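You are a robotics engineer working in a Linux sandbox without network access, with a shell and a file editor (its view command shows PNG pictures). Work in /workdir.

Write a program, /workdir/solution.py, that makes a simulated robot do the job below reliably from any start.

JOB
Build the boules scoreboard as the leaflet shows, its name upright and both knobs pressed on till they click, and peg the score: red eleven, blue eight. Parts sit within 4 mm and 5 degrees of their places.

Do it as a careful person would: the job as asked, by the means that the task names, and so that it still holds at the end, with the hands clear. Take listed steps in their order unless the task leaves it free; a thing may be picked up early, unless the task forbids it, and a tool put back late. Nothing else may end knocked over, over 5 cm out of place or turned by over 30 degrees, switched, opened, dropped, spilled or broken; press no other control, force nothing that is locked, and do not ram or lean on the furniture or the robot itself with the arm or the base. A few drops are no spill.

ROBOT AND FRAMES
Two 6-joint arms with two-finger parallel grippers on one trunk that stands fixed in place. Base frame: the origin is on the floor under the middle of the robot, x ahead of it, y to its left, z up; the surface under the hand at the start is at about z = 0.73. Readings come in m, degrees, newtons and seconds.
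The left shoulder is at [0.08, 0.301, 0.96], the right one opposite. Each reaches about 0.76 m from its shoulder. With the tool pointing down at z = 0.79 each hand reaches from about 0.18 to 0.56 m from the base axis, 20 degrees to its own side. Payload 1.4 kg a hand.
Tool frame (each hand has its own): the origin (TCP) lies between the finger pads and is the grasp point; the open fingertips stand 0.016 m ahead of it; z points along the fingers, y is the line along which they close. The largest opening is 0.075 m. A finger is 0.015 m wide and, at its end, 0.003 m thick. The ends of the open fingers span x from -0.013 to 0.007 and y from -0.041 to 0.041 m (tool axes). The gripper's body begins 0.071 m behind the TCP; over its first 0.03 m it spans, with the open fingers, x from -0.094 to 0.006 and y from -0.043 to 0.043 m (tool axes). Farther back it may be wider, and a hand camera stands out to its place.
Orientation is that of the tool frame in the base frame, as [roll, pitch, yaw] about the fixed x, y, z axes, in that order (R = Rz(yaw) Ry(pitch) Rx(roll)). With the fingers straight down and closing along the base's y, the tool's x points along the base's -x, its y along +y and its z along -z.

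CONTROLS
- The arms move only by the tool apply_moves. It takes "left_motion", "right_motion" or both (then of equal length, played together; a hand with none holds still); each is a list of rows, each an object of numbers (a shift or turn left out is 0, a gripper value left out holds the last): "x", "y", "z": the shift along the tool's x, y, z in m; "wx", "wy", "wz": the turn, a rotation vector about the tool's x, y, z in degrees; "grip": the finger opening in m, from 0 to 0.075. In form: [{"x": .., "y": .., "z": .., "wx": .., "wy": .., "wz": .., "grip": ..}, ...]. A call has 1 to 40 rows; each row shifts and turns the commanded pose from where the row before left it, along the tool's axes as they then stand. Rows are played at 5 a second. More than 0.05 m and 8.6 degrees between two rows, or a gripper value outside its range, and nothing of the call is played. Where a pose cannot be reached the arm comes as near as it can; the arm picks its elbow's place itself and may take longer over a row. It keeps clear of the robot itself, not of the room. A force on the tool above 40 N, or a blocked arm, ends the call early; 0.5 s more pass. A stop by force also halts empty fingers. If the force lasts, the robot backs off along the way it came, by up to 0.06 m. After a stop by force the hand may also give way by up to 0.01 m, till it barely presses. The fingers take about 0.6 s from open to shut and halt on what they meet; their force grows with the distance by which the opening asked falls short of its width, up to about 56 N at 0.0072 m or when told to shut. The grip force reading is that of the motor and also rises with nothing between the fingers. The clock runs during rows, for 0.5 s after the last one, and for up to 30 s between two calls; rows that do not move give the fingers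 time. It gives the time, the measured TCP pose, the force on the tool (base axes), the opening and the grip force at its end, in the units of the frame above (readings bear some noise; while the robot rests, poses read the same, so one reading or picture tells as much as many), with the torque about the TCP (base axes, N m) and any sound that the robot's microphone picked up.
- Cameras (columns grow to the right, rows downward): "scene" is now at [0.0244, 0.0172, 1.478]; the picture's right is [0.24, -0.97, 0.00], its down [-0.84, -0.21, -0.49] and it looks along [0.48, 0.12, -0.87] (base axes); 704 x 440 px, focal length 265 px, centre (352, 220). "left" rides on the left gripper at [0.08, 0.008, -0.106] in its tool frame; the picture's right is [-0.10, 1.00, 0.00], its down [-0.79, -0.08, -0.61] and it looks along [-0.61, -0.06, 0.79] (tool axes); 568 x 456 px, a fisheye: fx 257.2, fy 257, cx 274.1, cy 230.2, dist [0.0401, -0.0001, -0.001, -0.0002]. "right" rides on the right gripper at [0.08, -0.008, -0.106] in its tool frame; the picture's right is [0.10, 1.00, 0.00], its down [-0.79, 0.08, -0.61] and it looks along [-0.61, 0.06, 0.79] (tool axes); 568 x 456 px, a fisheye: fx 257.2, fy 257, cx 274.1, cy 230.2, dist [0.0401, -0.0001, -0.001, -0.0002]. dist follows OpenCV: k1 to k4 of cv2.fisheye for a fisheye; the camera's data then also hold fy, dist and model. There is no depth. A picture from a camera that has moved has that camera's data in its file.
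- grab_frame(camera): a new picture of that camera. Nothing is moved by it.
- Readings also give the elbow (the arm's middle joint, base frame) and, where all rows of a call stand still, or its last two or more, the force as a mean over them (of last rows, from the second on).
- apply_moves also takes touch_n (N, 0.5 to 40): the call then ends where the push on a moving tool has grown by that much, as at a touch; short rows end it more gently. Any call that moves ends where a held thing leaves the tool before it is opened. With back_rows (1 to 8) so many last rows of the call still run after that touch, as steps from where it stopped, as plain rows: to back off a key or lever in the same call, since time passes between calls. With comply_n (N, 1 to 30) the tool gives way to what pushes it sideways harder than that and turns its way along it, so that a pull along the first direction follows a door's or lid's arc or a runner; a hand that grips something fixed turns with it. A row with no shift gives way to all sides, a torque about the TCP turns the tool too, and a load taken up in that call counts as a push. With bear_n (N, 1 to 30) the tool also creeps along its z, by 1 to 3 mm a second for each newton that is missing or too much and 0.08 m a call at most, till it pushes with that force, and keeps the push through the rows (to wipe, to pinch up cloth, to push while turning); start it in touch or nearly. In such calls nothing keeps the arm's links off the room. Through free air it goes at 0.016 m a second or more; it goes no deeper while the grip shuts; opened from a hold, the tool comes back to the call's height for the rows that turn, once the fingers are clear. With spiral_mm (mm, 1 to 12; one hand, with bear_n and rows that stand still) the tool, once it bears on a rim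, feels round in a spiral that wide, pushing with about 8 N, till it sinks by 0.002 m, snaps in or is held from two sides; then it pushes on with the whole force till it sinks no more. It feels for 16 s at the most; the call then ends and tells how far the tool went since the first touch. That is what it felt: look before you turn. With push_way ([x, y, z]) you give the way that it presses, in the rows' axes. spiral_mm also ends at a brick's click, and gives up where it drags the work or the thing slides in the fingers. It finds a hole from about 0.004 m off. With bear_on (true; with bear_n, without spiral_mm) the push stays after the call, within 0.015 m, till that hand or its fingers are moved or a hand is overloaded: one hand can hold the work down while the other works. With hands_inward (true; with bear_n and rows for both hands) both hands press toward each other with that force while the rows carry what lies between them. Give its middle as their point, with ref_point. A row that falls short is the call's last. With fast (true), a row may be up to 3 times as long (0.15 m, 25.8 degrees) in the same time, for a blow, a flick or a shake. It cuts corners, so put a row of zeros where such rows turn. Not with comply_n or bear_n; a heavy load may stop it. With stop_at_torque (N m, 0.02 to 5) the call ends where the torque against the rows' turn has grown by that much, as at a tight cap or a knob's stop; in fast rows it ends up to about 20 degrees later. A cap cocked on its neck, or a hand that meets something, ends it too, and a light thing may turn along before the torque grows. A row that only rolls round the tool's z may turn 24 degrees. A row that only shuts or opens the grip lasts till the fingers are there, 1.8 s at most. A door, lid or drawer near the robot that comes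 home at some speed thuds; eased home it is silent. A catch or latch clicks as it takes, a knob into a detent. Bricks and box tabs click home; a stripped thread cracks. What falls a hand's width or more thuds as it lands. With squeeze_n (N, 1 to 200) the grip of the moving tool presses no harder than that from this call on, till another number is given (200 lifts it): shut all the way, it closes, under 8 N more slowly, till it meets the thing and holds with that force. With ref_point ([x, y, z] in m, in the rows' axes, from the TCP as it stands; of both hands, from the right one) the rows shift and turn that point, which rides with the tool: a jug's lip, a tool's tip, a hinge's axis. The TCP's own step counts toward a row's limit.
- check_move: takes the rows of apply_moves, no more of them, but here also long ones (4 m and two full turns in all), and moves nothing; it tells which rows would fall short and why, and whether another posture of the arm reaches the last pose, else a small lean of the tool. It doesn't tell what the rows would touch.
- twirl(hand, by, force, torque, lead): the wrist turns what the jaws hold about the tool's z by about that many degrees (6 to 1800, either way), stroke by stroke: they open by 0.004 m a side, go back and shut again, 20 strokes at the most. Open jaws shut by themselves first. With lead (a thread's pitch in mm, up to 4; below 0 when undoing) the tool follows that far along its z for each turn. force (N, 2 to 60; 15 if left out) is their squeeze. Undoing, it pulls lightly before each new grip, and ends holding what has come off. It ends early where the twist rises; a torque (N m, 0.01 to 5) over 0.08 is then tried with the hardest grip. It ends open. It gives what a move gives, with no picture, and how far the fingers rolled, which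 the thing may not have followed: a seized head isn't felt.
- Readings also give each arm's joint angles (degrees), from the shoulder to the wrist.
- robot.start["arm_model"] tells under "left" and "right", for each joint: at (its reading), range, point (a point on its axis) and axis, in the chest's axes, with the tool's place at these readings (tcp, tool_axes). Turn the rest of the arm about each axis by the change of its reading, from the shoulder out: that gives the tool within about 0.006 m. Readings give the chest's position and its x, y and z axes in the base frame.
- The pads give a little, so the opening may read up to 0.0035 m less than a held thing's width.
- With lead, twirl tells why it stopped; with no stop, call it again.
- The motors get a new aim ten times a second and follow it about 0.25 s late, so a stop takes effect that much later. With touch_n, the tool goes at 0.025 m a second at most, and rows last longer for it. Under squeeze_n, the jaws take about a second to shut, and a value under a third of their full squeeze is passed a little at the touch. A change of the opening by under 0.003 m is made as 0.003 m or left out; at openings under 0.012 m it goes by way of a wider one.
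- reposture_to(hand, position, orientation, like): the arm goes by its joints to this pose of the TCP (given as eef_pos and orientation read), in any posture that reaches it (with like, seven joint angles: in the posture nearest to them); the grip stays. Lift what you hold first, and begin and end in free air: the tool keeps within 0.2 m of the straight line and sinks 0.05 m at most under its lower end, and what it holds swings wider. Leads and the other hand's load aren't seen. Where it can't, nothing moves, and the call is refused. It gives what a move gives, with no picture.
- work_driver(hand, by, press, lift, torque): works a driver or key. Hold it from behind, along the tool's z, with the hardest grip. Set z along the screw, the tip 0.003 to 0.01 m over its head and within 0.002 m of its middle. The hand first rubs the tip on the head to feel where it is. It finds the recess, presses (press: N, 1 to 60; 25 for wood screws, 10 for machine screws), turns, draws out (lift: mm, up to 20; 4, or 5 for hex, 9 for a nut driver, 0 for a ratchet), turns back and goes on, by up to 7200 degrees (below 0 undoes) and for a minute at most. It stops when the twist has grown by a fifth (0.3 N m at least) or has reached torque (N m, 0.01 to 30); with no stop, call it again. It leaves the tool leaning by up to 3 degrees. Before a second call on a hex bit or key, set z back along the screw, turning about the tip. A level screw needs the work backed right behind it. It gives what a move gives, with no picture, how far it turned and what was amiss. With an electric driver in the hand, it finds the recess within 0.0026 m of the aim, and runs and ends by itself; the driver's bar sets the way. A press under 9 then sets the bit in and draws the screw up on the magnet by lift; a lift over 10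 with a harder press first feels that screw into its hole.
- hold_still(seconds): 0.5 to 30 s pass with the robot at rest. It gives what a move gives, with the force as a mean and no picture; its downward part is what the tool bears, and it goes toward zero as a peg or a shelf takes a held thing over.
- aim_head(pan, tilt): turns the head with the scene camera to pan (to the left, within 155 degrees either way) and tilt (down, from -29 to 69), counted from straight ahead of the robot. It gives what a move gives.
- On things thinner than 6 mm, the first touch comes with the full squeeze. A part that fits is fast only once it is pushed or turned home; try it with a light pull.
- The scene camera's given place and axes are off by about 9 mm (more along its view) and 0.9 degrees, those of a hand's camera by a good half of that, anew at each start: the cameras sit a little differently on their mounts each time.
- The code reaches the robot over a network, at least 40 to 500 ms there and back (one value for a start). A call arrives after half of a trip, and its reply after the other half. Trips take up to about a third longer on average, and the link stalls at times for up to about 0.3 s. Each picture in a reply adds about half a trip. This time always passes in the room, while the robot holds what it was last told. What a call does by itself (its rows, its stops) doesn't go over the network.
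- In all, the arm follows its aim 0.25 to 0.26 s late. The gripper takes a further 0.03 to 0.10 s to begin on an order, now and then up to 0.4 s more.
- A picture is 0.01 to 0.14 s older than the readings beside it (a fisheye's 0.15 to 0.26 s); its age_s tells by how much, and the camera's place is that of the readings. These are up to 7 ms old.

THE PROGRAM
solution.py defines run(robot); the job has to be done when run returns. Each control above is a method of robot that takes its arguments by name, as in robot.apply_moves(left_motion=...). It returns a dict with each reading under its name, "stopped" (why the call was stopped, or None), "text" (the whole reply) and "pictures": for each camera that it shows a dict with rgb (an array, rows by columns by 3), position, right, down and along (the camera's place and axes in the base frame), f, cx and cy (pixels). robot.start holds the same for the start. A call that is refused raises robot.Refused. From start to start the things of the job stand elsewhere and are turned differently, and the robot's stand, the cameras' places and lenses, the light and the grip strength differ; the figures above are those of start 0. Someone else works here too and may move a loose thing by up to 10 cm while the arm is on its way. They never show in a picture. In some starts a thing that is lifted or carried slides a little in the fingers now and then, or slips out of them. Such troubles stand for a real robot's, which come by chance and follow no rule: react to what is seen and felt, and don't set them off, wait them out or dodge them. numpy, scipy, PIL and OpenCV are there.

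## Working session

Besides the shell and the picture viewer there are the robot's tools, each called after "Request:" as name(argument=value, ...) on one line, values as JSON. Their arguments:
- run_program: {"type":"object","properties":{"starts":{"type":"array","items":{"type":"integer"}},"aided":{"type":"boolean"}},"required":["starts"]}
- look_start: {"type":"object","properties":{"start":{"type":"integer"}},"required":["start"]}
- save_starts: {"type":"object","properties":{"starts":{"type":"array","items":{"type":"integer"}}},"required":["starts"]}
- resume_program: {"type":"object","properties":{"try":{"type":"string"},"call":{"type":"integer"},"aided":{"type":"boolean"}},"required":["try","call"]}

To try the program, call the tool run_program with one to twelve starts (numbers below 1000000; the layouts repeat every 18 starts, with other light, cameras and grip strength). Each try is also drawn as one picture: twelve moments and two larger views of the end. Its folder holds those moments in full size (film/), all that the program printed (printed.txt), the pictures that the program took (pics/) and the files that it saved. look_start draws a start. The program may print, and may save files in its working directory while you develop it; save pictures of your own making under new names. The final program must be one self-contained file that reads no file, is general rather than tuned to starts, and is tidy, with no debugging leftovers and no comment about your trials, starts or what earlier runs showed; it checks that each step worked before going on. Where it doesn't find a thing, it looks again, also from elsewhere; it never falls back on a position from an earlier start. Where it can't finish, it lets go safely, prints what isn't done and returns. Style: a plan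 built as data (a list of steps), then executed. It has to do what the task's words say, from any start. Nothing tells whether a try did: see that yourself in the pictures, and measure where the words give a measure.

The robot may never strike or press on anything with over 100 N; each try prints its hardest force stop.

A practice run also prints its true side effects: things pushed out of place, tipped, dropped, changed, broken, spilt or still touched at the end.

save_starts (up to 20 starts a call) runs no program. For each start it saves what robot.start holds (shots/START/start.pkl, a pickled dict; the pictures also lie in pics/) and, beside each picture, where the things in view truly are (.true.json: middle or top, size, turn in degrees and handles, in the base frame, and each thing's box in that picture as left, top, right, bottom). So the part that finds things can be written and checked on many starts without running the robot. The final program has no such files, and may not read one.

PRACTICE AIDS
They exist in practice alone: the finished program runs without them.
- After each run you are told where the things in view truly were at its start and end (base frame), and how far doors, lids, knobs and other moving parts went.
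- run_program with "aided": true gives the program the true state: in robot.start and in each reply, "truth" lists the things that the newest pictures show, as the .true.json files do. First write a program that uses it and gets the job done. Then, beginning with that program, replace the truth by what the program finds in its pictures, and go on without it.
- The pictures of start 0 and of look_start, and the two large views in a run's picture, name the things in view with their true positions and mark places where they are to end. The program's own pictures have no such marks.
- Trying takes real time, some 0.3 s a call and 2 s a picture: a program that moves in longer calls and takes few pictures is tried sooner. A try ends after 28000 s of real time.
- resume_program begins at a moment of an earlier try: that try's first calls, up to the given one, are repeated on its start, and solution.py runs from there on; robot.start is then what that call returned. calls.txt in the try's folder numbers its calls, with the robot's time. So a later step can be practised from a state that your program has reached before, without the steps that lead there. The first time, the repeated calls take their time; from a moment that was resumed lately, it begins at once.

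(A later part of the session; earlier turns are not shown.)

```bash
cd /workdir; cat src/e_arms.py
```

```text
# ---------------------------------------------------------------- the arms

def read_pose(reply, hand):
    T = move(reply[hand + "_eef_pos"])
    T[:3, :3] = Rotation.from_euler("xyz", reply[hand + "_orientation"], degrees=True).as_matrix()
    return T


def hand_spheres(*gaps):
    """Spheres round the fingers at some openings, the palm and the camera, in the tool's frame."""
    rows = []
    for gap, (z, far, thick), side in itertools.product(gaps, FINGER_PROFILE, (-1, 1)):
        rows += [(x, side * (gap / MM + thick) / 2, z, thick / 2) for x in np.linspace(far + thick / 2, 8 - thick / 2, 3)]
    rows += [(x, y, -85, 25) for x in (-73, -43, -13) for y in (-23, 0, 23)]
    rows += [(-44, 0, z, 38) for z in (-125, -155, -185)]
    rows += [(x, 0, -122, 19) for x in (5, 30, 55)] + [(86, y, -117, 21) for y in (-7, 7)]
    return np.array(rows) * MM


def hand_berth():
    """The spheres that the robot keeps off its own body; it gives the back of the palm a wider berth."""
    spheres = hand_spheres(OPEN)
    spheres[:, 3] += 0.012 * (spheres[:, 0] < -0.07)
    return spheres[(spheres[:, 3] > 0.018) | (np.arange(len(spheres)) % 3 == 0)]


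class Arm:
    """An arm with its hand and camera. Each joint is a spring with friction, so its command has to lead it."""
    STIFFNESS = np.array([1.4, 1.4, 1.4, 0.175, 0.175, 0.175])      # N m a degree
    FRICTION = np.array([0.2, 0.3, 0.32, 0.33, 0.3, 0.28])          # degrees
    MOST_LEAD = np.array([7.3, 12.2, 12.2])

    def __init__(self, kalman, start, hand):
        self.hand, self.chain = hand, Chain(start, hand)
        self.order = self.chain.angles(read_pose(start, hand))
        self.trim, self.burden, self.grip, self.wariness = np.zeros(6), 0.0, None, 0.0
        self.joints = Joints(kalman, self.chain, self.order)
        self.jitter = Frame(kalman, self.joints)
        self.tool = Frame(kalman, self.jitter, covariance=spread(0.8, 0.25))
        mount = CAMERA_MOUNTS[hand]
        self.camera = Frame(kalman, self.tool, mount, spread((5, 2.5, 5), 0.35, inv(mount)))
        self.jaws = Body(kalman, "jaws", Kind(jaw_shape(hand), "dark", [], SAME))
        self.jaws.parent, self.jaws.rel, self.load = self.tool, np.eye(4), None
        self.read(start)

    def read(self, reply):
        self.joints.read(self.chain.angles(read_pose(reply, self.hand)))
        self.jitter.settle(self.joints, np.eye(4), spread(0.12, 0.04))
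        self.gap = reply[self.hand + "_finger_gap"]

    @property
    def q(self):
        return self.joints.true

    @property
    def hold(self):
        """The tool's pose on its load; a foot that has drooped in the fingers comes level again as it is set down."""
        return self.grip if self.load.kind is KINDS["foot"] else inv(self.load.rel)

    def angles(self, T):
        """True joint angles for true poses of the tool."""
        return self.chain.angles(move(-self.joints.values[:3]) @ T @ inv(self.tool.rel))

    def pose(self, q):
        return move(self.joints.values[:3]) @ self.chain.pose(q) @ self.tool.rel

    def polar(self, outward, radius, z, lean, roll=0.0):
        """Joint angles for a place round the arm's base, turned outward from straight ahead."""
        return self.angles(shift(*self.chain.base[:2]) @ turn(Z, -self.chain.side * outward) @ shift(radius, 0, z)
                           @ hand_axes(0, lean, roll))

    def spheres(self, q, hand, as_read=False):
        """Centres and radii along the arm, from the shoulder to the given spheres of the hand."""
        shoulder, elbow, end, wrist, tool = self.chain.links(q + (self.joints.q - self.q) * as_read)
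        parts = [(shoulder, [(0, 0, z, 0.052) for z in np.linspace(0, self.chain.upper, 6)]),
                 (elbow, [(x, 0, 0, 0.05) for x in np.linspace(0.05, self.chain.fore, 5)]),
                 (end, [(self.chain.neck, 0, z, 0.038) for z in (0.025, 0.065)]), (tool, hand)]
        centres = np.concatenate([apply(T, np.array(rows)[:, :3]) for T, rows in parts], -2)
        return centres + self.joints.values[:3] * (not as_read), np.concatenate([np.array(rows)[:, 3] for _, rows in parts])

    def solids(self):
        """What of the arm can hide things from a camera."""
        shoulder, elbow, end, _, _ = move(self.joints.values[:3]) @ np.array(self.chain.links(self.q))
        return ([(LIMB, shoulder @ turn(Y, -90)), (LIMB, elbow), (WRIST, end), (PALM, self.tool.pose)]
                + [(shape, self.tool.pose @ shift(y=side * self.gap / 2)) for side, shape in FINGERS.items()])

    def strain(self, q, force, point):
        """The leads at which the joints press with a force at a point of the tool."""
        lever = self.chain.pose(q)[:3, :3] @ point
        return np.degrees(self.chain.jacobian(q)).T @ np.r_[force, np.cross(lever, force)] / self.STIFFNESS

    def swing(self, way, point):
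        """How far aside a point of the tool goes for each newton along a way, when nothing holds against it."""
        give = apply(self.pose(self.q + self.strain(self.q, way, point)), point) - apply(self.pose(self.q), point)
        return norm(np.cross(give, way))

    def strength(self, q):
        """The newtons with which the tool can press down before the elbow or the wrist counts as blocked."""
        _, elbow, end, wrist, tool = self.chain.links(q)
        levers = [np.abs(np.cross(tool[..., :3, 3] - T[..., :3, 3], T[..., :3, axis])[..., 2]) + 1e-3
                  for T, axis in ((elbow, 1), (end, 1), (wrist, 2))]
        return (self.MOST_LEAD * self.STIFFNESS[2:5] / np.stack(levers, -1)).min(-1)

    def bias(self, q):
        """The leads that hold the arm and its load still."""
        return self.trim + (self.strain(q, self.burden * Z, self.load.rel[:3] @ np.r_[self.load.shape.middle, 1]) if self.load else 0)

    def friction(self, q):
        """The shoulder's grows with the weight that it holds out."""
        return self.FRICTION * (1 + np.eye(6)[1] * ramp(q[1], -20, 100) * 2.2)

    def orders(self, path, rubs=True):
        """The commands that make the joints follow a path of true angles."""
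        orders, last = [], self.joints.q
        way = np.clip((self.order - last - self.bias(self.q)) / self.friction(last), -1, 1) * rubs
        for true in path:
            q = self.joints.reading_for(true)
            moves = np.abs(q - last) > 0.025
            way, last = np.where(moves, np.sign(q - last) * rubs, way), np.where(moves, q, last)
            orders.append(last + way * self.friction(q) + self.bias(true))
        return np.array(orders)

    def rows(self, orders):
        """Rows for commands, with the command that each one leads to; long steps are split."""
        rows, last = [], self.order
        for order in np.clip(orders, self.chain.low + 0.3, self.chain.high - 0.3):
            distance, degrees = apart(self.chain.pose(last), self.chain.pose(order))
            for q in np.linspace(last, order, 2 + int(max(distance / 0.046, degrees / 8)))[1:]:
                step, last = untwist(inv(self.chain.pose(last)) @ self.chain.pose(q)), q
                rows.append((dict(zip(("x", "y", "z", "wx", "wy", "wz"), np.r_[step[:3], np.degrees(step[3:])].tolist())), q))
        return rows


# ---------------------------------------------------------------- the table as it is known

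LOOSE = spread((12, 12, 0.2), (0.1, 0.1, 12))
NUDGED = spread((4, 4, 0.1), (0.05, 0.05, 4))
LAID = spread((2, 2, 0.2), (0.1, 0.1, 2))


def on_table(pose, covariance):
    """A covariance in the table's axes, in those of a pose."""
    R = np.kron(np.eye(2), pose[:3, :3].T)
    return R @ covariance @ R.T


def in_pads(grip, mm, degrees):
    """The covariance of a held thing that slides and swivels between the pads by about so much."""
    return adjoint(grip) @ spread((mm, 0.15 * mm, mm), (0.15 * degrees, degrees, 0.15 * degrees)) @ adjoint(grip).T


class World:
    """The robot's link, its cameras and all things on the table."""

    def __init__(self, robot):
        self.robot, self.kalman, self.whites, self.clicks = robot, Filter(), {}, 0
        self.arms = [Arm(self.kalman, robot.start, hand) for hand in HANDS]
        self.cameras = {arm.hand: arm.camera for arm in self.arms}
        self.cameras["scene"] = Frame(self.kalman, None, Picture(robot.start["pictures"]["scene"]).given, spread((6, 6, 9), 0.7))
        self.things = {name: Body(self.kalman, name, KINDS[kind]) for name, kind in PARTS.items()}
        for name, place in IN_HOLDER.items():
            self.things[name].settle(self.things["holder"], move(np.array(place) * MM), spread((1, 0.6, 0.4), (1, 0.5, 0.5)))
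        for hand in HANDS:
            self.track(View(self, self.cameras[hand], robot.start["pictures"][hand]))

    def known(self):
        return [body for body in self.things.values() if body.known]

    def family(self, body):
        return [body] + [other for other in self.things.values() if other is not body and other.rides_on(body)]

    def call(self, control, **arguments):
        try:
            reply = getattr(self.robot, control)(**arguments)
        except self.robot.Refused as refusal:
            raise Trouble(str(refusal)) from refusal
        for arm in self.arms:
            arm.read(reply)
        self.clicks += any(word in str(reply.get("heard")) for word in ("snap", "click"))
        return reply

    def hides(self, eye, points, but=()):
        solids = [(body.shape, body.pose, 0.0005) for body in self.known() if body not in but]
        solids += [(shape, T, 0.0015) for shape, T in [(TRUNK, np.eye(4))] + self.arms[0].solids() + self.arms[1].solids()]
        hidden = np.zeros(len(points), bool)
        for shape, T, grow in solids:
            T = inv(T)
            hidden |= shape.hides(apply(T, eye), apply(T, points), grow)
        return hidden

    def look(self, *cameras):
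        """New pictures, with all known things matched in them."""
        self.call("hold_still", seconds=0.5)
        pictures = [self.robot.grab_frame(camera=camera)["pictures"][camera] for camera in cameras]
        views = [View(self, self.cameras[camera], data) for camera, data in zip(cameras, pictures)]
        for body in self.things.values():
            body.fits = []
        for view in views:
            self.track(view)
        for arm in self.arms:
            if arm.load and not arm.load.trusted:
                self._follow_load(arm.load, sorted(views, key=lambda view: view.camera is not arm.camera))
        return views

    def track(self, view):
        for arm in self.arms:
            if view.camera is arm.camera and arm.gap > OPEN - 0.001 and not arm.load:
                self._learn(view, arm.jaws, view.fit(arm.jaws))
        # The clearest things come first, since each one tells better where the camera is.
        fits = [(view.fit(body), body) for body in self.known() if all(body is not arm.load for arm in self.arms)]
        for _, body in sorted([pair for pair in fits if pair[0]], key=lambda pair: -pair[0].merit):
            self._follow(view, body)

    def _learn(self, view, body, fit, least=FAIR):
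        if fit and fit.length >= 20:
            body.fits.append(fit)
            if fit.quality > least and fit.surprise < 30:
                trust = 0.05 if body.kind is KINDS["leaflet"] else float(ramp(fit.quality, 0.25, 0.6))
                self.kalman.update(view.coupling(body), trust * fit.H, trust * fit.b)

    def _follow(self, view, body):
        """Matches a thing that may have been nudged."""
        fit = view.fit(body)
        if fit and fit.length > 50 and (fit.quality < 0.55 or fit.surprise > 20):
            leeway = spread(1.5, 2) if body.parent else on_table(body.pose, NUDGED)
            other = view.fit(body, leeway)
            if other and other.quality > max(fit.quality + 0.1 * (fit.surprise <= 20) - 0.02, 0.5) and other.surprise < 16:
                body.loosen(leeway)
                fit = other
        self._learn(view, body, fit)

    def _follow_load(self, body, views):
        """Matches a held thing, which is only taken to have slid where the pictures together clearly speak for that."""
        doubts = {view: view.doubt(body) for view in views}

        def story(order, leeway):
            pose, surprise = body.pose, 0.0
            for view in order:
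                fit = view.match(body, pose, leeway + doubts[view])
                if fit and fit.length >= 20 and fit.quality > FINE:
                    pose, surprise = pose @ twist(fit.shift), surprise + fit.surprise
                    leeway = np.linalg.solve(np.eye(6) + leeway @ fit.H, leeway)
            fits = filter(None, (view.match(body, pose, 0.2 * doubts[view]) for view in views))
            return sum(fit.merit for fit in fits) - 0.1 * surprise, pose, leeway

        fits = filter(None, (view.fit(body) for view in views))
        if any(fit.length > 40 and (fit.quality < 0.6 or fit.surprise > 12) for fit in fits):
            slides = [story(order, in_pads(inv(body.rel), 4 * scale, 7 * scale))
                      for scale in (1, 2.5) for order in itertools.permutations(views)]
            # Nothing slides upward.
            slides = [slide for slide in slides if (slide[1] @ inv(body.rel) - body.parent.pose)[2, 3] < 0.003]
            merit, pose, leeway = max(slides, key=lambda slide: slide[0], default=(-np.inf, None, None))
            if merit > story(views, np.zeros((6, 6)))[0] + 1.6:
                body.rel = inv(body.parent.pose) @ pose
                body.loosen(leeway)
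        for view in views:
            self._learn(view, body, view.fit(body), FINE)

    def turns_out_otherwise(self, body, views):
        """Whether a peg's pin or the bar's name shows it to lie another way round than was thought, which is then put right."""
        turns = [np.eye(4), *body.kind.lookalikes]
        merits = [sum(view.speaks_for(body, body.pose @ T) for view in views) for T in turns] if turns[1:] else [0]
        if max(merits) < merits[0] + CLEARLY:
            return False
        body.settle(body.parent, body.rel @ turns[np.argmax(merits)], spread(1.5, 1.5))
        return True

    def lay(self, body, pose, covariance):
        """Takes a thing to lie loose in a pose, with a covariance in the table's axes."""
        body.settle(None, pose, on_table(pose, covariance))

    def bases(self, body):
        """What a thing may lie on, besides the table."""
        return [self.things[name] for name in ("foot", "holder") if body.tumbled and body.size < 0.08]

    def level(self, body, points):
        """The height of what bears a thing at some places."""
        levels = np.full(np.shape(points)[:-1], TABLE)
        for base in self.bases(body):
            high = base.shape.blocks[0][1]
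            levels[(np.abs(apply(inv(base.pose), points)[..., :2]) < high[:2]).all(-1)] = TABLE + high[2]
        return levels

    def at_rest(self, body):
        """The nearest pose in which a thing lies still; a round thing is spun about its axis to suit."""
        pose = move(body.centre) if body.kind is KINDS["jack"] else body.pose
        if body.kind.twins is ROUND and abs(pose[2, 2]) < 0.9:
            pose = pose @ turn(Z, heading(pose[2, :2]) + 90)
        rest = max(body.kind.rests, key=lambda rest: rest[2, :3] @ pose[2, :3])
        R = (pose @ inv(rest))[:3, :3]
        return shift(*body.centre[:2], self.level(body, body.centre)) @ turn(Z, heading(R[:2, 0] + (R[1, 1], -R[0, 1]))) @ rest

    def merit(self, body):
        """Above 0 where the newest pictures showed it where it is thought to be, and 0 if they couldn't show it."""
        return sum(fit.merit for fit in body.fits if fit.length > 25)

    def _seeds(self, view, body, rest, level, near):
        """Poses on a level where the picture has the thing's stuff in the thing's size."""
        pitch = 0.003
        outline = apply(rest, corners(*body.shape.blocks[0]))
        half = np.abs(outline[:, :2]).max(0)
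        height = np.interp(0.7 if half.max() > 0.02 else 0.45, (0, 1), (outline[:, 2].min(), outline[:, 2].max()))
        x, y = np.meshgrid(np.arange(0.0, 0.9, pitch), np.arange(-0.55, 0.85, pitch))
        points = np.dstack([x, y, np.full(x.shape, level + height)])
        pixels = view.pixels(points)
        stuff, plain, dark = (sample(view.picture.likeness(cue), pixels) for cue in (body.kind.cue, "plain", "dark"))
        if body.kind.cue in SHADES:
            disc = cv2.getStructuringElement(cv2.MORPH_ELLIPSE, (2 * int(half.min() / pitch) + 11,) * 2)
            stuff = np.minimum(cv2.morphologyEx(stuff, cv2.MORPH_TOPHAT, disc), 1) * np.maximum(plain, 0.5)
        elif body.kind.cue == "brown":
            stuff *= ramp(dark, 0.5, 1.5)
        u, v = np.meshgrid(*[span(norm(half) + 0.012, pitch)] * 2)
        yaws = np.arange(0, 180, 15) if half.max() > 0.02 else np.zeros(1)
        scores = []
        for yaw in np.radians(yaws):
            out = np.maximum(np.abs(u * math.cos(yaw) + v * math.sin(yaw)) - half[0], np.abs(v * math.cos(yaw) - u * math.sin(yaw)) - half[1])
            inside, rim = out < -0.001, (out > 0.003) & (out < 0.012)
            scores.append(cv2.filter2D(stuff, -1, inside / inside.sum() - rim / rim.sum()) * cv2.filter2D(plain + 0.5, -1, rim / rim.sum()))
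        best = np.max(scores, 0) * view.picture.shows(pixels) * (np.hypot(x - near[0], y - near[1]) < near[2])
        size = 2 * int(max(half.min(), 0.012) / pitch) + 1
        rows, columns = np.nonzero((best == cv2.dilate(best, np.ones((size, size)))) & (best > 0.15))
        spots = points[rows, columns]
        reach = np.min([norm(spots[:, :2] - arm.chain.base[:2], axis=1) for arm in self.arms], 0)
        borne = (self.level(body, spots) == level) | (level == TABLE)
        free = borne & view.sees(spots, self.family(body)) & (reach < 0.7 + 0.2 * (not body.kind.grips)) & ((spots[:, 0] > 0.17) | (np.abs(spots[:, 1]) > 0.45))
        ways = (0, 180) if len(yaws) > 1 else (0,) if abs(rest[2, 2]) > 0.9 else range(0, 360, 30)
        return [shift(spots[k, 0], spots[k, 1], level) @ turn(Z, yaws[np.argmax(scores, 0)[rows[k], columns[k]]] + way) @ rest
                for k in np.argsort(-best[rows, columns] * free)[:min(free.sum(), 8 if len(ways) == 1 else 4)] for way in ways]

    def best_guess(self, body, views, guesses, loose=False):
        """The pose that the pictures speak for most, or None; each guess has a view, a pose and a covariance."""
        family, found = self.family(body), []
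        before = body.parent, body.rel, [member.known for member in family]
        body.parent = None
        for member in family:
            member.known = True
        for view, pose, covariance in guesses:
            body.rel = pose
            fit = view.match(body, pose, covariance)
            if fit and fit.quality > FAIR:
                body.rel = pose @ twist(fit.shift)
                if not (loose and self.crowded(body, body.rel, -0.004)):
                    fits = [other.match(member, member.pose, spread(1.5, 1)) for other in views for member in family]
                    found.append((sum(fit.merit for fit in fits if fit), body.rel))
        body.parent, body.rel = before[:2]
        for member, known in zip(family, before[2]):
            member.known = known
        merit, pose = max(found, key=lambda pair: pair[0], default=(0, None))
        return pose if merit > 0.05 * (body.size / MM) ** 0.65 else None

    def adopt(self, body, views):
        """Follows a thing that was found anew."""
        for member in self.family(body):
            member.known, member.fits = True, []
        for member, view in itertools.product(self.family(body), views):
            self._follow(view, member)

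    def search(self, body, views, near=(0.4, 0.1, 1.0)):
        """Looks for a thing lying loose near a place (x, y, radius); whether it was found."""
        wide = spread((7, 7, 0.2), (0.1, 0.1, 12)) if body.size < 0.06 else LOOSE
        rests = body.kind.rests if body.tumbled else body.kind.rests[:1]
        levels = [TABLE] + [TABLE + base.shape.blocks[0][1][2] for base in self.bases(body)]
        guesses = [(view, pose, on_table(pose, wide)) for view, rest, level in itertools.product(views, rests, levels)
                   for pose in self._seeds(view, body, rest, level, near)]
        pose = self.best_guess(body, views, guesses, loose=True)
        if pose is not None:
            self.lay(body, pose, LOOSE if body.size > 0.2 else spread((8, 8, 0.2), (0.5, 0.5, 10)))
            self.adopt(body, views)
            self.turns_out_otherwise(body, views)
        return pose is not None

    def spot(self, body, views, parent, poses, covariance):
        """Looks for a thing in some poses on another; whether it was found."""
        pose = self.best_guess(body, views, [(view, pose, covariance) for view in views for pose in poses])
        if pose is not None:
            body.settle(parent, inv(parent.pose) @ pose, covariance)
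            self.adopt(body, views)
        return pose is not None

    def crowded(self, body, poses, margin, others=None):
        """Whether a thing in these poses comes nearer than a margin to others."""
        spheres = body.shape.spheres()
        others = [other for other in self.known() if not other.rides_on(body)] if others is None else others
        blocks = [(other.pose, *block) for other in others for block in other.shape.blocks]
        return distances(apply(poses, spheres[:, :3]), spheres[:, 3], blocks) < margin


def distances(centres, radii, blocks):
    """For each set of spheres, the least gap to any of the blocks (pose, low, high), up to 5 cm."""
    points, sizes = centres.reshape(-1, 3), np.broadcast_to(radii, centres.shape[:-1]).ravel()
    gaps = np.full(len(points), 0.05)
    for T, low, high in blocks:
        middle, half = apply(T, (low + high) / 2), (high - low) / 2
        extent = np.abs(T[:3, :3]) @ half + 0.05
        k = np.nonzero(points[:, 2] - sizes < middle[2] + extent[2])[0]
        k = k[(np.abs(points[k, :2] - middle[:2]) - sizes[k, None] < extent[:2]).all(1)]
        if len(k):
            out = np.abs((points[k] - middle) @ T[:3, :3]) - half
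            gaps[k] = np.minimum(gaps[k], norm(np.maximum(out, 0), axis=1) + np.minimum(out.max(1), 0) - sizes[k])
    return gaps.reshape(centres.shape[:-1]).min(-1)
```

```bash
cd /workdir; cat src/d_world.py | sed -n 1,278p
```

```text
# ---------------------------------------------------------------- the filter

def spread(mm, degrees, axes=np.eye(4)):
    """A pose's covariance from its spreads along and about some axes."""
    R = np.kron(np.eye(2), axes[:3, :3])
    sigma = np.r_[np.broadcast_to(mm, 3) * MM, np.radians(np.broadcast_to(degrees, 3))]
    return R * sigma ** 2 @ R.T


def adjoint(T):
    A = np.kron(np.eye(2), T[:3, :3])
    A[:3, 3:] = np.cross(T[:3, 3], T[:3, :3].T).T
    return A


class Filter:
    """A Kalman filter on the errors of all its members."""

    def __init__(self):
        self.members, self.P = [], np.zeros((0, 0))

    def enrol(self, member, covariance):
        n = len(self.P)
        self.members.append(member)
        self.P = np.pad(self.P, (0, len(covariance)))
        self.P[n:, n:] = covariance
        return slice(n, len(self.P))

    def fade(self, index, keep, noise):
        self.P[index] *= keep
        self.P[:, index] *= keep
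        self.P[index, index] += noise

    def update(self, G, H, b):
        """Takes in the information H and b about G times the errors."""
        PG = self.P @ G.T
        gain = PG @ np.linalg.inv(np.eye(len(H)) + H @ G @ PG)
        self.P -= gain @ H @ PG.T
        self.P = (self.P + self.P.T) / 2
        for member in self.members:
            member.correct(gain[member.index] @ b)


class Frame:
    """A pose that rides on its parent, known only so well."""

    def __init__(self, kalman, parent=None, rel=np.eye(4), covariance=np.zeros((6, 6))):
        self.kalman, self.parent, self.rel = kalman, parent, rel
        self.index = kalman.enrol(self, covariance)

    @property
    def pose(self):
        return self.parent.pose @ self.rel if self.parent else self.rel

    def jacobian(self):
        J = self.parent.jacobian() if self.parent else np.zeros((6, len(self.kalman.P)))
        J[:, self.index] = adjoint(self.pose)
        return J

    def correct(self, error):
        self.rel = self.rel @ twist(error)

    def settle(self, parent, rel, covariance):
        self.parent, self.rel = parent, rel
        self.kalman.fade(self.index, 0.0, covariance)

    def loosen(self, covariance):
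        self.kalman.fade(self.index, 1.0, covariance)


class Joints:
    """Where an arm truly is, given its readings: a shifted base, and joints with offsets, sag, play and drift."""
    OFFSET, SAG, SLUMP = [0.8, 0.7, 0.8, 2.8, 1.6, 2.1], [0, 2, 2, 4, 4, 2], [0, 0, 0, 0.12, 0.15, 0.1]
    PLAY, DRIFT = [0.12, 0.03, 0.03, 0.06, 0.08, 0.1], [0.06, 0.06, 0.06, 0.1, 0.12, 0.1]

    def __init__(self, kalman, chain, q):
        self.kalman, self.chain = kalman, chain
        sigma = np.r_[[0.005] * 3, self.OFFSET, self.SAG, self.SLUMP, self.PLAY, self.DRIFT]
        # The readings are nearly right about the fingertips' place, so the base's shift undoes most of the offsets there.
        tie = np.eye(len(sigma))
        tie[:3, 4:8] = -chain.jacobian(q)[:3, 1:5]
        self.index = kalman.enrol(self, tie * sigma ** 2 @ tie.T)
        self.values, self.way, self.q = np.zeros(len(sigma)), np.zeros(6), q
        self.read(q)

    def _terms(self, q):
        J = self.chain.jacobian(q)
        weight = self.chain.pose(q)[:3, :3] @ (-0.035, 0, -0.1)
        lever = -np.degrees(J[2] + np.cross(J[3:].T, weight)[:, 2])
        return np.hstack([np.diag(v) for v in (np.ones(6), lever, np.tanh(lever / 0.01), -self.way, np.ones(6))])

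    def read(self, q):
        keep = math.exp(-norm(q - self.q) / 40)
        self.values[-6:] *= keep
        self.kalman.fade(slice(self.index.stop - 6, self.index.stop), keep, (1 - keep ** 2) * np.diag(self.DRIFT) ** 2)
        self.way = np.clip(self.way + (q - self.q) / 0.15, -1, 1)
        self.q, self.terms = q, self._terms(q)
        self.correct(0.0)

    def correct(self, error):
        self.values = self.values + error
        self.true = self.q + self.terms @ self.values[3:]
        self.pose = move(self.values[:3]) @ self.chain.pose(self.true)

    def jacobian(self):
        J = np.zeros((6, len(self.kalman.P)))
        J[:, self.index] = np.hstack([np.eye(6, 3), adjoint(move(self.pose[:3, 3])) @ self.chain.jacobian(self.true) @ self.terms])
        return J

    def reading_for(self, true):
        return true - self._terms(true) @ self.values[3:]


class Body(Frame):
    """A thing with a shape; known tells whether its pose can be trusted."""

    def __init__(self, kalman, name, kind):
        super().__init__(kalman, rel=shift(0.35, 0.0, TABLE))
        self.name, self.kind, self.shape = name, kind, kind.shape
        self.known, self.fits = False, []
        self.tumbled = False     # whether it may lie in any way, and not only on the table
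        self.trusted = False     # whether it is taken to sit in the fingers as it was gripped, whatever the pictures seem to show
        self.failures = []       # the arms and grips that it didn't work with

    @property
    def centre(self):
        return apply(self.pose, self.shape.middle)

    @property
    def size(self):
        return norm(np.ptp(self.shape.blocks[0], axis=0))

    @property
    def seated(self):
        return isinstance(self.parent, Body) and self.parent.name != "holder"

    def rides_on(self, other):
        return self is other or (isinstance(self.parent, Body) and self.parent.rides_on(other))


FAIR, GOOD, FINE = 0.33, 0.4, 0.5      # the qualities from which a match is heeded, speaks for a thing, and is heeded in the hand
CLEARLY = 2.0                          # the merit of a thing that is seen beyond doubt


@dataclass
class Fit:
    """How a body's edges matched a picture: its shift from the guess, and the information about that."""
    shift: np.ndarray
    H: np.ndarray
    b: np.ndarray
    quality: float
    length: float
    surprise: float

    @property
    def merit(self):
        """Above 0 where the picture speaks for the body being there."""
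        return (self.quality - GOOD) * math.sqrt(min(self.length, 400))


class View:
    """A picture, taken by a camera of the filter, in which bodies are matched."""

    def __init__(self, world, camera, data):
        self.world, self.camera, self.picture = world, camera, Picture(data)
        x, y = grid(np.arange(0.25, 0.65, 0.01), np.arange(-0.4, 0.7, 0.01))
        table = np.c_[x, y, np.full(len(x), TABLE)]
        table = table[self.sees(table)]
        if len(table) > 150:
            self.picture.balance(self.pixels(table))
            world.whites[camera] = self.picture.white
        self.picture.white = world.whites.get(camera, self.picture.white)

    def pixels(self, points):
        return self.picture.project(apply(inv(self.camera.pose), points))

    def sees(self, points, but=()):
        seen = self.picture.shows(self.pixels(points))
        seen[seen] = ~self.world.hides(self.camera.pose[:3, 3], points[seen], but)
        return seen

    def _outline(self, body, M):
        """The rows of a body's outline that show when its pose in the camera is M."""
        eye = inv(M)[:3, 3]
        rows = body.shape.outline(eye)
        rows = rows[~body.shape.hides(eye, rows[:, :3], -0.0006)]
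        if not body.shape.solids:
            return rows[self.picture.shows(self.picture.project(apply(M, rows[:, :3])))]
        return rows[self.sees(apply(self.camera.pose @ M, rows[:, :3]), [body])]

    def _edges(self, rows, M):
        """Pixels, normals, pixel lengths and the pixels' Jacobians by the body's pose."""
        points = rows[:, :3]
        pixels = self.picture.project(apply(M, points))
        slope = np.stack([self.picture.project(apply(M, points + 1e-5 * axis)) - pixels for axis in np.eye(3)], -1) / 1e-5
        along, out = (slope @ rows[:, 5:8, None])[..., 0], (slope @ rows[:, 8:11, None])[..., 0]
        normals = unit(along)[:, ::-1] * (-1, 1)
        normals *= np.where((normals * out).sum(1) < 0, -1, 1)[:, None]
        return pixels, normals, norm(along, axis=1) * rows[:, 4], np.concatenate([slope, np.cross(points[:, None], slope)], -1)

    def _seek(self, rows, M, S):
        """The shift, within the covariance S, at which an outline best fits the blurred picture."""
        rows = rows[::1 + len(rows) // 110]
        pixels, normals, lengths, J = self._edges(rows, M)
        values, vectors = np.linalg.eigh(S)
        root = vectors * np.sqrt(np.maximum(values, 0))
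        _, sways, ways = np.linalg.svd((J @ root).reshape(-1, 6) / math.sqrt(len(rows)), full_matrices=False)
        root, weights = root @ ways.T, np.minimum(lengths, 6)
        if sways[0] < 1.0:
            return np.zeros(6)
        blurs = [b for b in (6.0, 3.0, 1.5) if b < min(sways[0], norm(pixels.std(0)) / (8 if STEEL in rows[:, 3] else 2))] + [1.0]
        random = np.random.default_rng(0)
        z = random.normal(size=(int(np.clip(40 * np.maximum(sways / blurs[0], 1).prod(), 400, 6000)), 6)) * 1.4 * np.minimum(sways, 1)
        for blur in np.repeat(blurs, 2):
            moved = pixels + (z @ (J @ root).reshape(-1, 6).T).reshape(len(z), -1, 2)
            score = self.picture.evidence(moved, normals, rows[:, 3].astype(int), blur) @ weights / weights.sum()
            best = z[np.argsort(0.005 * (z * z).sum(1) - score)[:30]]
            z = np.vstack([best, np.repeat(best, 15, 0) + random.normal(size=(450, 6)) * np.minimum(0.6 * blur / sways, 0.4)])
        return root @ z[0]

    def match(self, body, pose, S):
        """Fits a body, guessed at a pose with the covariance S against the camera."""
        guess = inv(self.camera.pose) @ pose
        rows = self._outline(body, guess)
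        return self._refine(body, guess, S, self._seek(rows, guess, S)) if len(rows) >= 10 else None

    def _refine(self, body, guess, S, x):
        """Draws an outline, from a shift, onto the nearest edges; a seventh unknown lets it swell or shrink a little."""
        S, x = block_diag(S, 1.0), np.r_[x, 0.0]
        for reach, widths in ((4, (1.6, 1.2, 0.9)), (2.5, (0.9, 0.7, 0.6)), (2, (0.6, 0.5))):
            M = guess @ twist(x[:6])
            rows = self._outline(body, M)
            if len(rows) < 10:
                return None
            pixels, normals, lengths, J = self._edges(rows, M)
            A = (normals[:, None] @ J)[:, 0]
            scale = norm(A[:, :3], axis=1) * MM
            offsets, strengths = self.picture.peaks(pixels, normals, rows[:, 3].astype(int), reach)
            offsets, lengths = offsets + (A @ x[:6])[:, None], np.minimum(lengths, 4)
            A = np.c_[A, np.hypot(0.25, 0.2 * scale) * (rows[:, 3] > 0)]
            for width in widths:
                near = strengths * np.exp(-0.5 * ((offsets - (A @ x)[:, None]) / np.hypot(width, 0.25 * scale)[:, None]) ** 2)
                found = near.sum(1)
                weights = lengths / 4 * found / (found + 0.3)
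                weights *= min(1.0, 20 / max(weights.sum(), 1e-6)) / ((0.6 * width) ** 2 + (0.2 * scale) ** 2)
                H, b = A.T @ (A * weights[:, None]), A.T @ (weights * (near * offsets).sum(1) / (found + 1e-9))
                pull = np.linalg.solve(np.eye(7) + H @ S, b)
                x = S @ pull
        lengths = lengths * (rows[:, 3] > 0)
        quality = near.max(1) @ lengths / (lengths.sum() + 5) / body.kind.contrast
        tie = H[:6, 6] / (H[6, 6] + 1)
        return Fit(x[:6], H[:6, :6] - np.outer(tie, H[6, :6]), b[:6] - tie * b[6], float(quality), float(lengths.sum()), float(pull @ x))

    def speaks_for(self, body, pose):
        """The merit of one of the poses in which a thing looks much the same; for the bar, by how well its name reads."""
        if body.kind is not KINDS["bar"]:
            fit = self.match(body, pose, self.doubt(body) + spread(1, 1))
            return fit.merit if fit and fit.length > 25 else 0.0
        side = -np.sign(apply(inv(pose), self.camera.pose[:3, 3])[1])
        x, z = np.meshgrid(span(45, 0.5), BAR_HEIGHT / 2 - span(11, 0.5))
        face = apply(pose, np.dstack([side * x, np.full(x.shape, -12 * side), z]) * MM)
        if self.sees(face[::4, ::4].reshape(-1, 3), [body]).mean() < 0.7:
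            return 0.0
        ink = -strokes(sample(self.picture.tone, self.pixels(face))[..., 0], 0.8)
        return 20 * max(cv2.matchTemplate(ink, lettering(), cv2.TM_CCOEFF_NORMED).max() - 0.25, 0)

    def coupling(self, body):
        """How the filter's errors shift a body against the camera."""
        return adjoint(inv(body.pose)) @ (body.jacobian() - self.camera.jacobian())

    def doubt(self, body):
        G = self.coupling(body)
        return G @ self.world.kalman.P @ G.T

    def fit(self, body, extra=0.0):
        return self.match(body, body.pose, self.doubt(body) + extra)
```

```bash
cd /workdir; cat src/f_paths.py src/i_plan.py
```

```text
# ---------------------------------------------------------------- paths and moves

STRIDE = np.array([7, 7, 6, 4, 3, 2]) * MM      # about how far a degree of each joint moves the hand
STANDOFF = 0.045                                # from where the fingers go straight to a thing


@dataclass(eq=False)
class Ghost:
    """A shape where a thing is going to be, or may still be."""
    shape: Shape
    pose: np.ndarray


def blocks_of(solids, grow=0.0):
    return [(T, low - grow, high + grow) for shape, T in solids for low, high in shape.blocks]


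class Space:
    """What an arm has to keep clear of: the table, some things, the robot and perhaps the other arm."""
    BERTH = hand_berth()

    def __init__(self, arm, gaps, things, other=None, load=None):
        self.arm, self.spheres = arm, hand_spheres(*gaps)
        if load:
            spheres = load.shape.spheres()
            self.spheres = np.vstack([self.spheres, np.c_[apply(load.rel, spheres[:, :3]), 1.2 * spheres[:, 3]]])
        self.blocks = blocks_of([(thing.shape, thing.pose) for thing in things]) + blocks_of(other.solids() if other else [], 0.012)

    def gaps(self, q, dip=-np.inf):
        """The least gaps to the things, the trunk and the table; the fingertips may reach so far under the table's top."""
        centres, radii = self.arm.spheres(q, self.spheres)
        heights = centres[..., 2] - radii - TABLE
        heights[(radii < 0.006) & (heights > -dip)] = 1.0
        radii = radii + 0.003 * (radii > 0.018)
        return np.min([heights.min(-1) - 0.003, distances(centres, radii, self.blocks), self.to_trunk(centres, radii)], 0)

    @staticmethod
    def to_trunk(centres, radii):
        return distances(centres[..., 8:, :], radii[8:], blocks_of([(TRUNK, np.eye(4))]))

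    def freedom(self, q):
        """Above 0 where the robot, going by its readings, finds the arm off its joints' limits, the trunk and itself."""
        centres, radii = self.arm.spheres(q, self.BERTH, as_read=True)
        trunk = self.to_trunk(centres, radii)
        own = norm(centres[..., 11:, None, :] - centres[..., None, :5, :], axis=-1) - radii[11:, None] - radii[:5]
        limits = self.arm.chain.slack(q + self.arm.joints.q - self.arm.q)
        return np.minimum(np.minimum(trunk - 0.008, own.min((-1, -2)) - 0.004) - self.arm.wariness, (limits - 2) * 0.003)

    def excess(self, q, margin):
        return np.minimum(self.gaps(q) - margin, self.freedom(q))

    def _waypoints(self, ends, count, random):
        """Joint angles near the ends and between them: some with the hand shifted, some with the arm drawn in."""
        q = ends[0] + np.clip(random.uniform(-0.4, 1.4, (count, 1)), 0, 1) * (ends[1] - ends[0])
        sizes, normal, uniform = random.uniform(0.05, 1, (count, 1)), random.normal, random.uniform
        steps = normal(size=(count, 3)) * 0.05 + uniform(0, 0.25, (count, 1)) * Z
        shifted = self.arm.angles(move(sizes * steps) @ self.arm.pose(q) @ move(-sizes * uniform(0, 0.15, (count, 1)) * Z))
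        tucked = np.c_[q[:, 0], uniform(-30, 10, count), uniform(70, 120, count), uniform(20, 70, count), np.full(count, 90), q[:, 5]]
        return np.vstack([shifted, q + sizes * (tucked - q)]) + np.tile(sizes, (2, 1)) * normal(size=(2 * count, 6)) * (5, 3, 3, 8, 10, 12)

    def route(self, start, goal, random):
        """The corners of a clear way in joint angles, with the widest of some margins that there is a way for."""
        ends = np.array([start, goal])

        def length(*way):
            return norm(np.diff(way, axis=0) * STRIDE, axis=1).sum() + 0.05 * len(way)

        def clear(a, b):
            q = np.linspace(a, b, int(norm((b - a) * STRIDE) / 0.008) + 2)
            # Where an end is tight, the way has to widen from there.
            needed = (tight + 0.15 * norm((q[:, None] - ends) * STRIDE, axis=-1)).min(1)
            return (self.excess(q, margin) > np.minimum(needed, 0)).all()

        def cut(way):
            far = next((k for k in range(len(way) - 1, 1, -1) if clear(way[0], way[k])), 1)
            return way if len(way) < 3 else way[:1] + cut(way[far:])

        for margin, count in ((0.025, 50), (0.015, 80), (0.008, 250), (0.002, 400)):
            tight = self.excess(ends, margin) - 0.002
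            if clear(start, goal):
                return ends
            nodes, trees, found = self._waypoints(ends, count, random), ([[start]], [[goal]]), []
            for node in random.permutation(nodes[self.excess(nodes, margin) > 0]):
                ways = [next((way + [node] for way in sorted(tree, key=lambda way: length(way[-1], node))[:2] if clear(way[-1], node)), None)
                        for tree in trees]
                if all(ways):
                    found.append(cut(ways[0] + ways[1][-2::-1]))
                    if len(found) == 5:
                        break
                else:
                    for tree, way in zip(trees, ways):
                        tree += [way] if way else []
            if found:
                return min(found, key=lambda way: length(*way))
        raise NoWay("no clear way")


def eased(distance, degrees, pace):
    """The shares of a way that start and end gently; pace 1 is the fastest."""
    count = math.ceil(max(distance / 0.036, degrees / 6.2, 1e-6) / pace * math.pi / 2 + 0.5)
    return (1 - np.cos(np.linspace(0, math.pi, count + 1)[1:])) / 2


class Mover:
    """Moves the arms through the world."""

    def __init__(self, world):
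        self.world, self.random = world, np.random.default_rng(1)
        self.ghosts = []         # of lost things

    def other(self, arm):
        return self.world.arms[arm is self.world.arms[0]]

    def space(self, arm):
        things = [thing for thing in self.world.known() if thing is not arm.load]
        return Space(arm, [arm.gap], things + self.ghosts, self.other(arm), arm.load)

    def play(self, arm, orders):
        """Sends commands to an arm; the last reply. Where the robot would be in its own way, the arm keeps farther off from then on."""
        steps = arm.rows(orders)
        for k in range(0, len(steps), 40):
            rows, orders = zip(*steps[k:k + 40])
            motion = {arm.hand + "_motion": list(rows)}
            if "fall short" in self.world.robot.check_move(**motion)["text"]:
                arm.wariness += 0.005
                raise NoWay("the robot is in its own way")
            reply = self.world.call("apply_moves", **motion)
            arm.order = arm.joints.q if reply["stopped"] else orders[-1]
            if reply["stopped"]:
                raise Trouble(reply["stopped"])
        return reply

    def fingers(self, arm, gap, **options):
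        reply = self.world.call("apply_moves", **{arm.hand + "_motion": [{"grip": float(min(gap, OPEN))}]}, **options)
        if reply["stopped"]:
            arm.order = arm.joints.q
        return reply

    def travel(self, arm, goal):
        """Goes to joint angles round all that is in the way."""
        if norm((goal - arm.q) * STRIDE) < 0.012:
            return
        pace = 1.0 if not arm.load else 0.4 if arm.load.kind is KINDS["foot"] else 0.65
        ends, path = self.space(arm).route(arm.q, goal, self.random), []
        for a, b in zip(ends, ends[1:]):
            poses = arm.pose(np.linspace(a, b, 11))
            path += [a + (b - a) * share for share in eased(*10 * np.max(apart(poses[1:], poses[:-1]), 1), pace)]
        arm.trim = np.zeros(6)
        self.play(arm, arm.orders(path))

    def straight(self, arm, pose, pace):
        path = arm.angles(between(arm.tool.pose, pose, eased(*apart(arm.tool.pose, pose), pace)))
        if not arm.chain.can_follow(np.vstack([arm.q, path]) + arm.joints.q - arm.q):
            raise NoWay("out of reach")
        return path

    def glide(self, arm, pose, pace=0.25):
        """Goes straight to a pose of the tool; the last reply."""
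        return self.play(arm, arm.orders(self.straight(arm, pose, pace)))

    def approach(self, arm, pose, tolerance):
        """Glides to a pose, and drives on those joints that friction has left short, unless the table is met."""
        ways = np.sign(arm.angles(pose) - arm.q)
        for _ in range(4):
            if self.glide(arm, pose)[arm.hand + "_force"][2] > 6:
                return self.relax(arm)
            if apart(pose, arm.tool.pose)[0] < tolerance:
                return
            errors = np.clip(arm.angles(pose) - arm.q, -1, 1)
            arm.trim, ways = arm.trim + 0.6 * errors * (np.sign(errors) == ways), np.sign(errors)

    def back_off(self, arm):
        """Draws open fingers back from a thing, or slides them off it aslant where there is no room for that."""
        space, turns = self.space(arm), turn(Y, [0, 25, -25, 50, -50, 75, -75])
        poses = arm.tool.pose @ turns @ shift(z=-STANDOFF) @ inv(turns)
        for k in np.argsort(space.excess(arm.angles(poses), -0.003) < 0, kind="stable"):
            try:
                return self.glide(arm, poses[k])
            except NoWay:
                continue

    def settle(self, arm, pose, tolerance, way, point=(0, 0, 0)):
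        """Lines a point of the tool up with a pose along a way, in free air; a dying tremble frees the joints of their friction."""
        tremble = np.linspace(3, 0, 12)[:, None] * (-1) ** np.arange(12)[:, None] * arm.friction(arm.q)
        for gain in (0.7, 0.5, 0.3):
            miss = apply(pose, point) - apply(arm.tool.pose, point)
            if norm(miss - 0.6 * (miss @ way) * way) < tolerance and apart(pose, arm.tool.pose)[1] < 0.3 + 0.3 * tolerance / MM:
                break
            orders = arm.orders(self.straight(arm, pose, 0.25), rubs=False)
            self.play(arm, np.vstack([orders, orders[-1] + tremble]))
            arm.trim = arm.trim + gain * np.clip(arm.angles(pose) - arm.q, -2, 2)

    def stir(self, arm, pose, point, way, force, radius, sway):
        """Bears on a point of the tool along a way, while it circles round its place and the tool sways about it (degrees: tilt, spin)."""
        time = np.arange(24) + self.random.uniform(0, 100)
        swell = np.interp(np.arange(24), [0, 14, 20, 23], [0.4, 1, 1, 0.2])
        centre, sideways = apply(pose, point), circle(way, 1)[0]
        offsets, tilts = (turn(way, time * rate)[:, :3, :3] @ sideways * swell[:, None] for rate in (45, -33))
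        spins = swell * np.sin(time * 1.25)
        sways = np.array([twist(np.r_[0, 0, 0, np.radians(sway[0] * tilt + sway[1] * spin * way)]) for tilt, spin in zip(tilts, spins)])
        path = arm.angles(move(centre + radius * offsets) @ sways @ move(-centre) @ pose)
        self.play(arm, arm.orders(path) + ramp(np.arange(1, 25), 0, 4)[:, None] * arm.strain(path[0], force * way, point))

    def relax(self, arm, force=0 * Z):
        """Lets whatever the hand touches take its load, and presses on it with no more than a force."""
        arm.burden = 0.0
        order = arm.joints.q + arm.trim + arm.strain(arm.q, force, np.zeros(3))
        self.play(arm, np.linspace(arm.order, order, 3 + int(np.abs(arm.order - order).max() / 3))[1:])

    def park(self, arm):
        self.travel(arm, arm.polar(80, 0.2, 0.99, 10))

    def viewpoints(self, arm, point, distance, space):
        """Joint angles at which an arm's camera has a point in clear view past its fingers, and the camera's poses."""
        count, uniform = 2500, self.random.uniform
        axes = hand_axes(heading(point - arm.chain.base) + uniform(-60, 60, count), uniform(-25, 85, count), uniform(-70, 70, count))
        sight = unit(np.c_[uniform(-0.4, 0.4, count), uniform(-0.65, -0.1, count), np.ones(count)]) * distance * uniform(0.8, 1.6, (count, 1))
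        q = arm.angles(move(point) @ axes @ move(-apply(arm.camera.rel, sight)))
        q = q[arm.chain.slack(q) > 6]
        q = q[space.excess(q, 0.03) > 0]
        return q, arm.pose(q) @ arm.camera.rel

    def observe(self, arm, points, across, avoid=(), thing=None):
        """Brings an arm's camera to see some points, looking across the line of sight from another place; whether it could."""
        space, centre = self.space(arm), np.mean(points, 0)
        space.blocks += blocks_of(avoid, 0.005)
        q, cameras = self.viewpoints(arm, centre, 0.17 + 0.4 * norm(points[-1] - points[0]), space)
        seen, eyes = apply(inv(cameras), points), cameras[:, :3, 3]
        sights = unit(centre - eyes)
        scores = ramp(angle(seen, Z), 46, 36).min(1) * ramp(seen[..., 1] / seen[..., 2], 0.3, 0).min(1) / norm(seen, axis=-1).max(1)
        scores *= (norm(np.cross(sights, unit(centre - across)), axis=1) + 0.4) * ramp(-sights[:, 2], -0.3, 0.35) * ramp(-sights[:, 2], 1.4, 0.7)
        probes = np.vstack([point + 0.008 * circle(Z, 6) + 0.004 * Z for point in points])
        best = np.argsort(-scores)[:60]
        scores = [scores[k] * (0.1 + np.mean(~self.world.hides(eyes[k], probes, [self.other(arm).load, thing]))) for k in best]
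        for k in best[np.argsort(scores)[::-1][:3]]:
            try:
                self.travel(arm, q[k])
                return True
            except NoWay:
                continue
        return False


# ---------------------------------------------------------------- the plan

@dataclass(eq=False)
class Step:
    words: str
    action: object           # what the job does,
    check: object            # and how it tells that this is done
    arguments: tuple = ()


def placing(words, name):
    return Step(words, Job.place, Job.is_placed, (name,))


PLAN = [
    Step("look over the table", Job.survey, Job.is_surveyed),
    Step("know where all parts are", Job.find, Job.knows_all),
    Step("choose the board's site", Job.choose_site, Job.has_site),
    Step("make room for the board", Job.clear_site, Job.has_room),
    placing("lay the foot ready", "foot"),
    placing("stand the red post on the left", "red post"),
    placing("stand the blue post on the right", "blue post"),
    placing("slide the slate between the posts", "slate"),
    placing("put the name bar on, upright", "name bar"),
    placing("press the left knob on till it clicks", "first knob"),
    placing("press the right knob on till it clicks", "second knob"),
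    placing("stand the chalk in its hole", "chalk"),
    placing("lay the jack on its ring", "jack"),
    placing(f"peg red {SCORE['red']}", "first peg"),
    placing(f"peg blue {SCORE['blue']}", "second peg"),
    Step("look the board over", Job.inspect, Job.is_inspected),
]
TRIES = 8


def execute(job, plan):
    """Does the first step that isn't done, again and again; the steps that are left when one has had all its tries."""
    tries, farthest = Counter(), 0
    while True:
        left = list(itertools.dropwhile(lambda step: step.check(job, *step.arguments), plan))
        if len(plan) - len(left) > farthest:
            tries, farthest = Counter(), len(plan) - len(left)
        if not left or tries[left[0]] == TRIES:
            return left
        step = left[0]
        tries[step] += 1
        try:
            for arm in job.world.arms:
                if arm.load:
                    job.look_at_load(arm, arm.hand)
            step.action(job, *step.arguments)
        except Trouble as trouble:
            print(f"{step.words}: {trouble}")


def run(robot):
    job = Job(World(robot))
    try:
        left = execute(job, PLAN)
    finally:
        job.stand_down()
    left = [step.words for step in left if not step.check(job, *step.arguments)]
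    print("Not done: " + "; ".join(left) if left else "The board is built and the score is pegged.")
```

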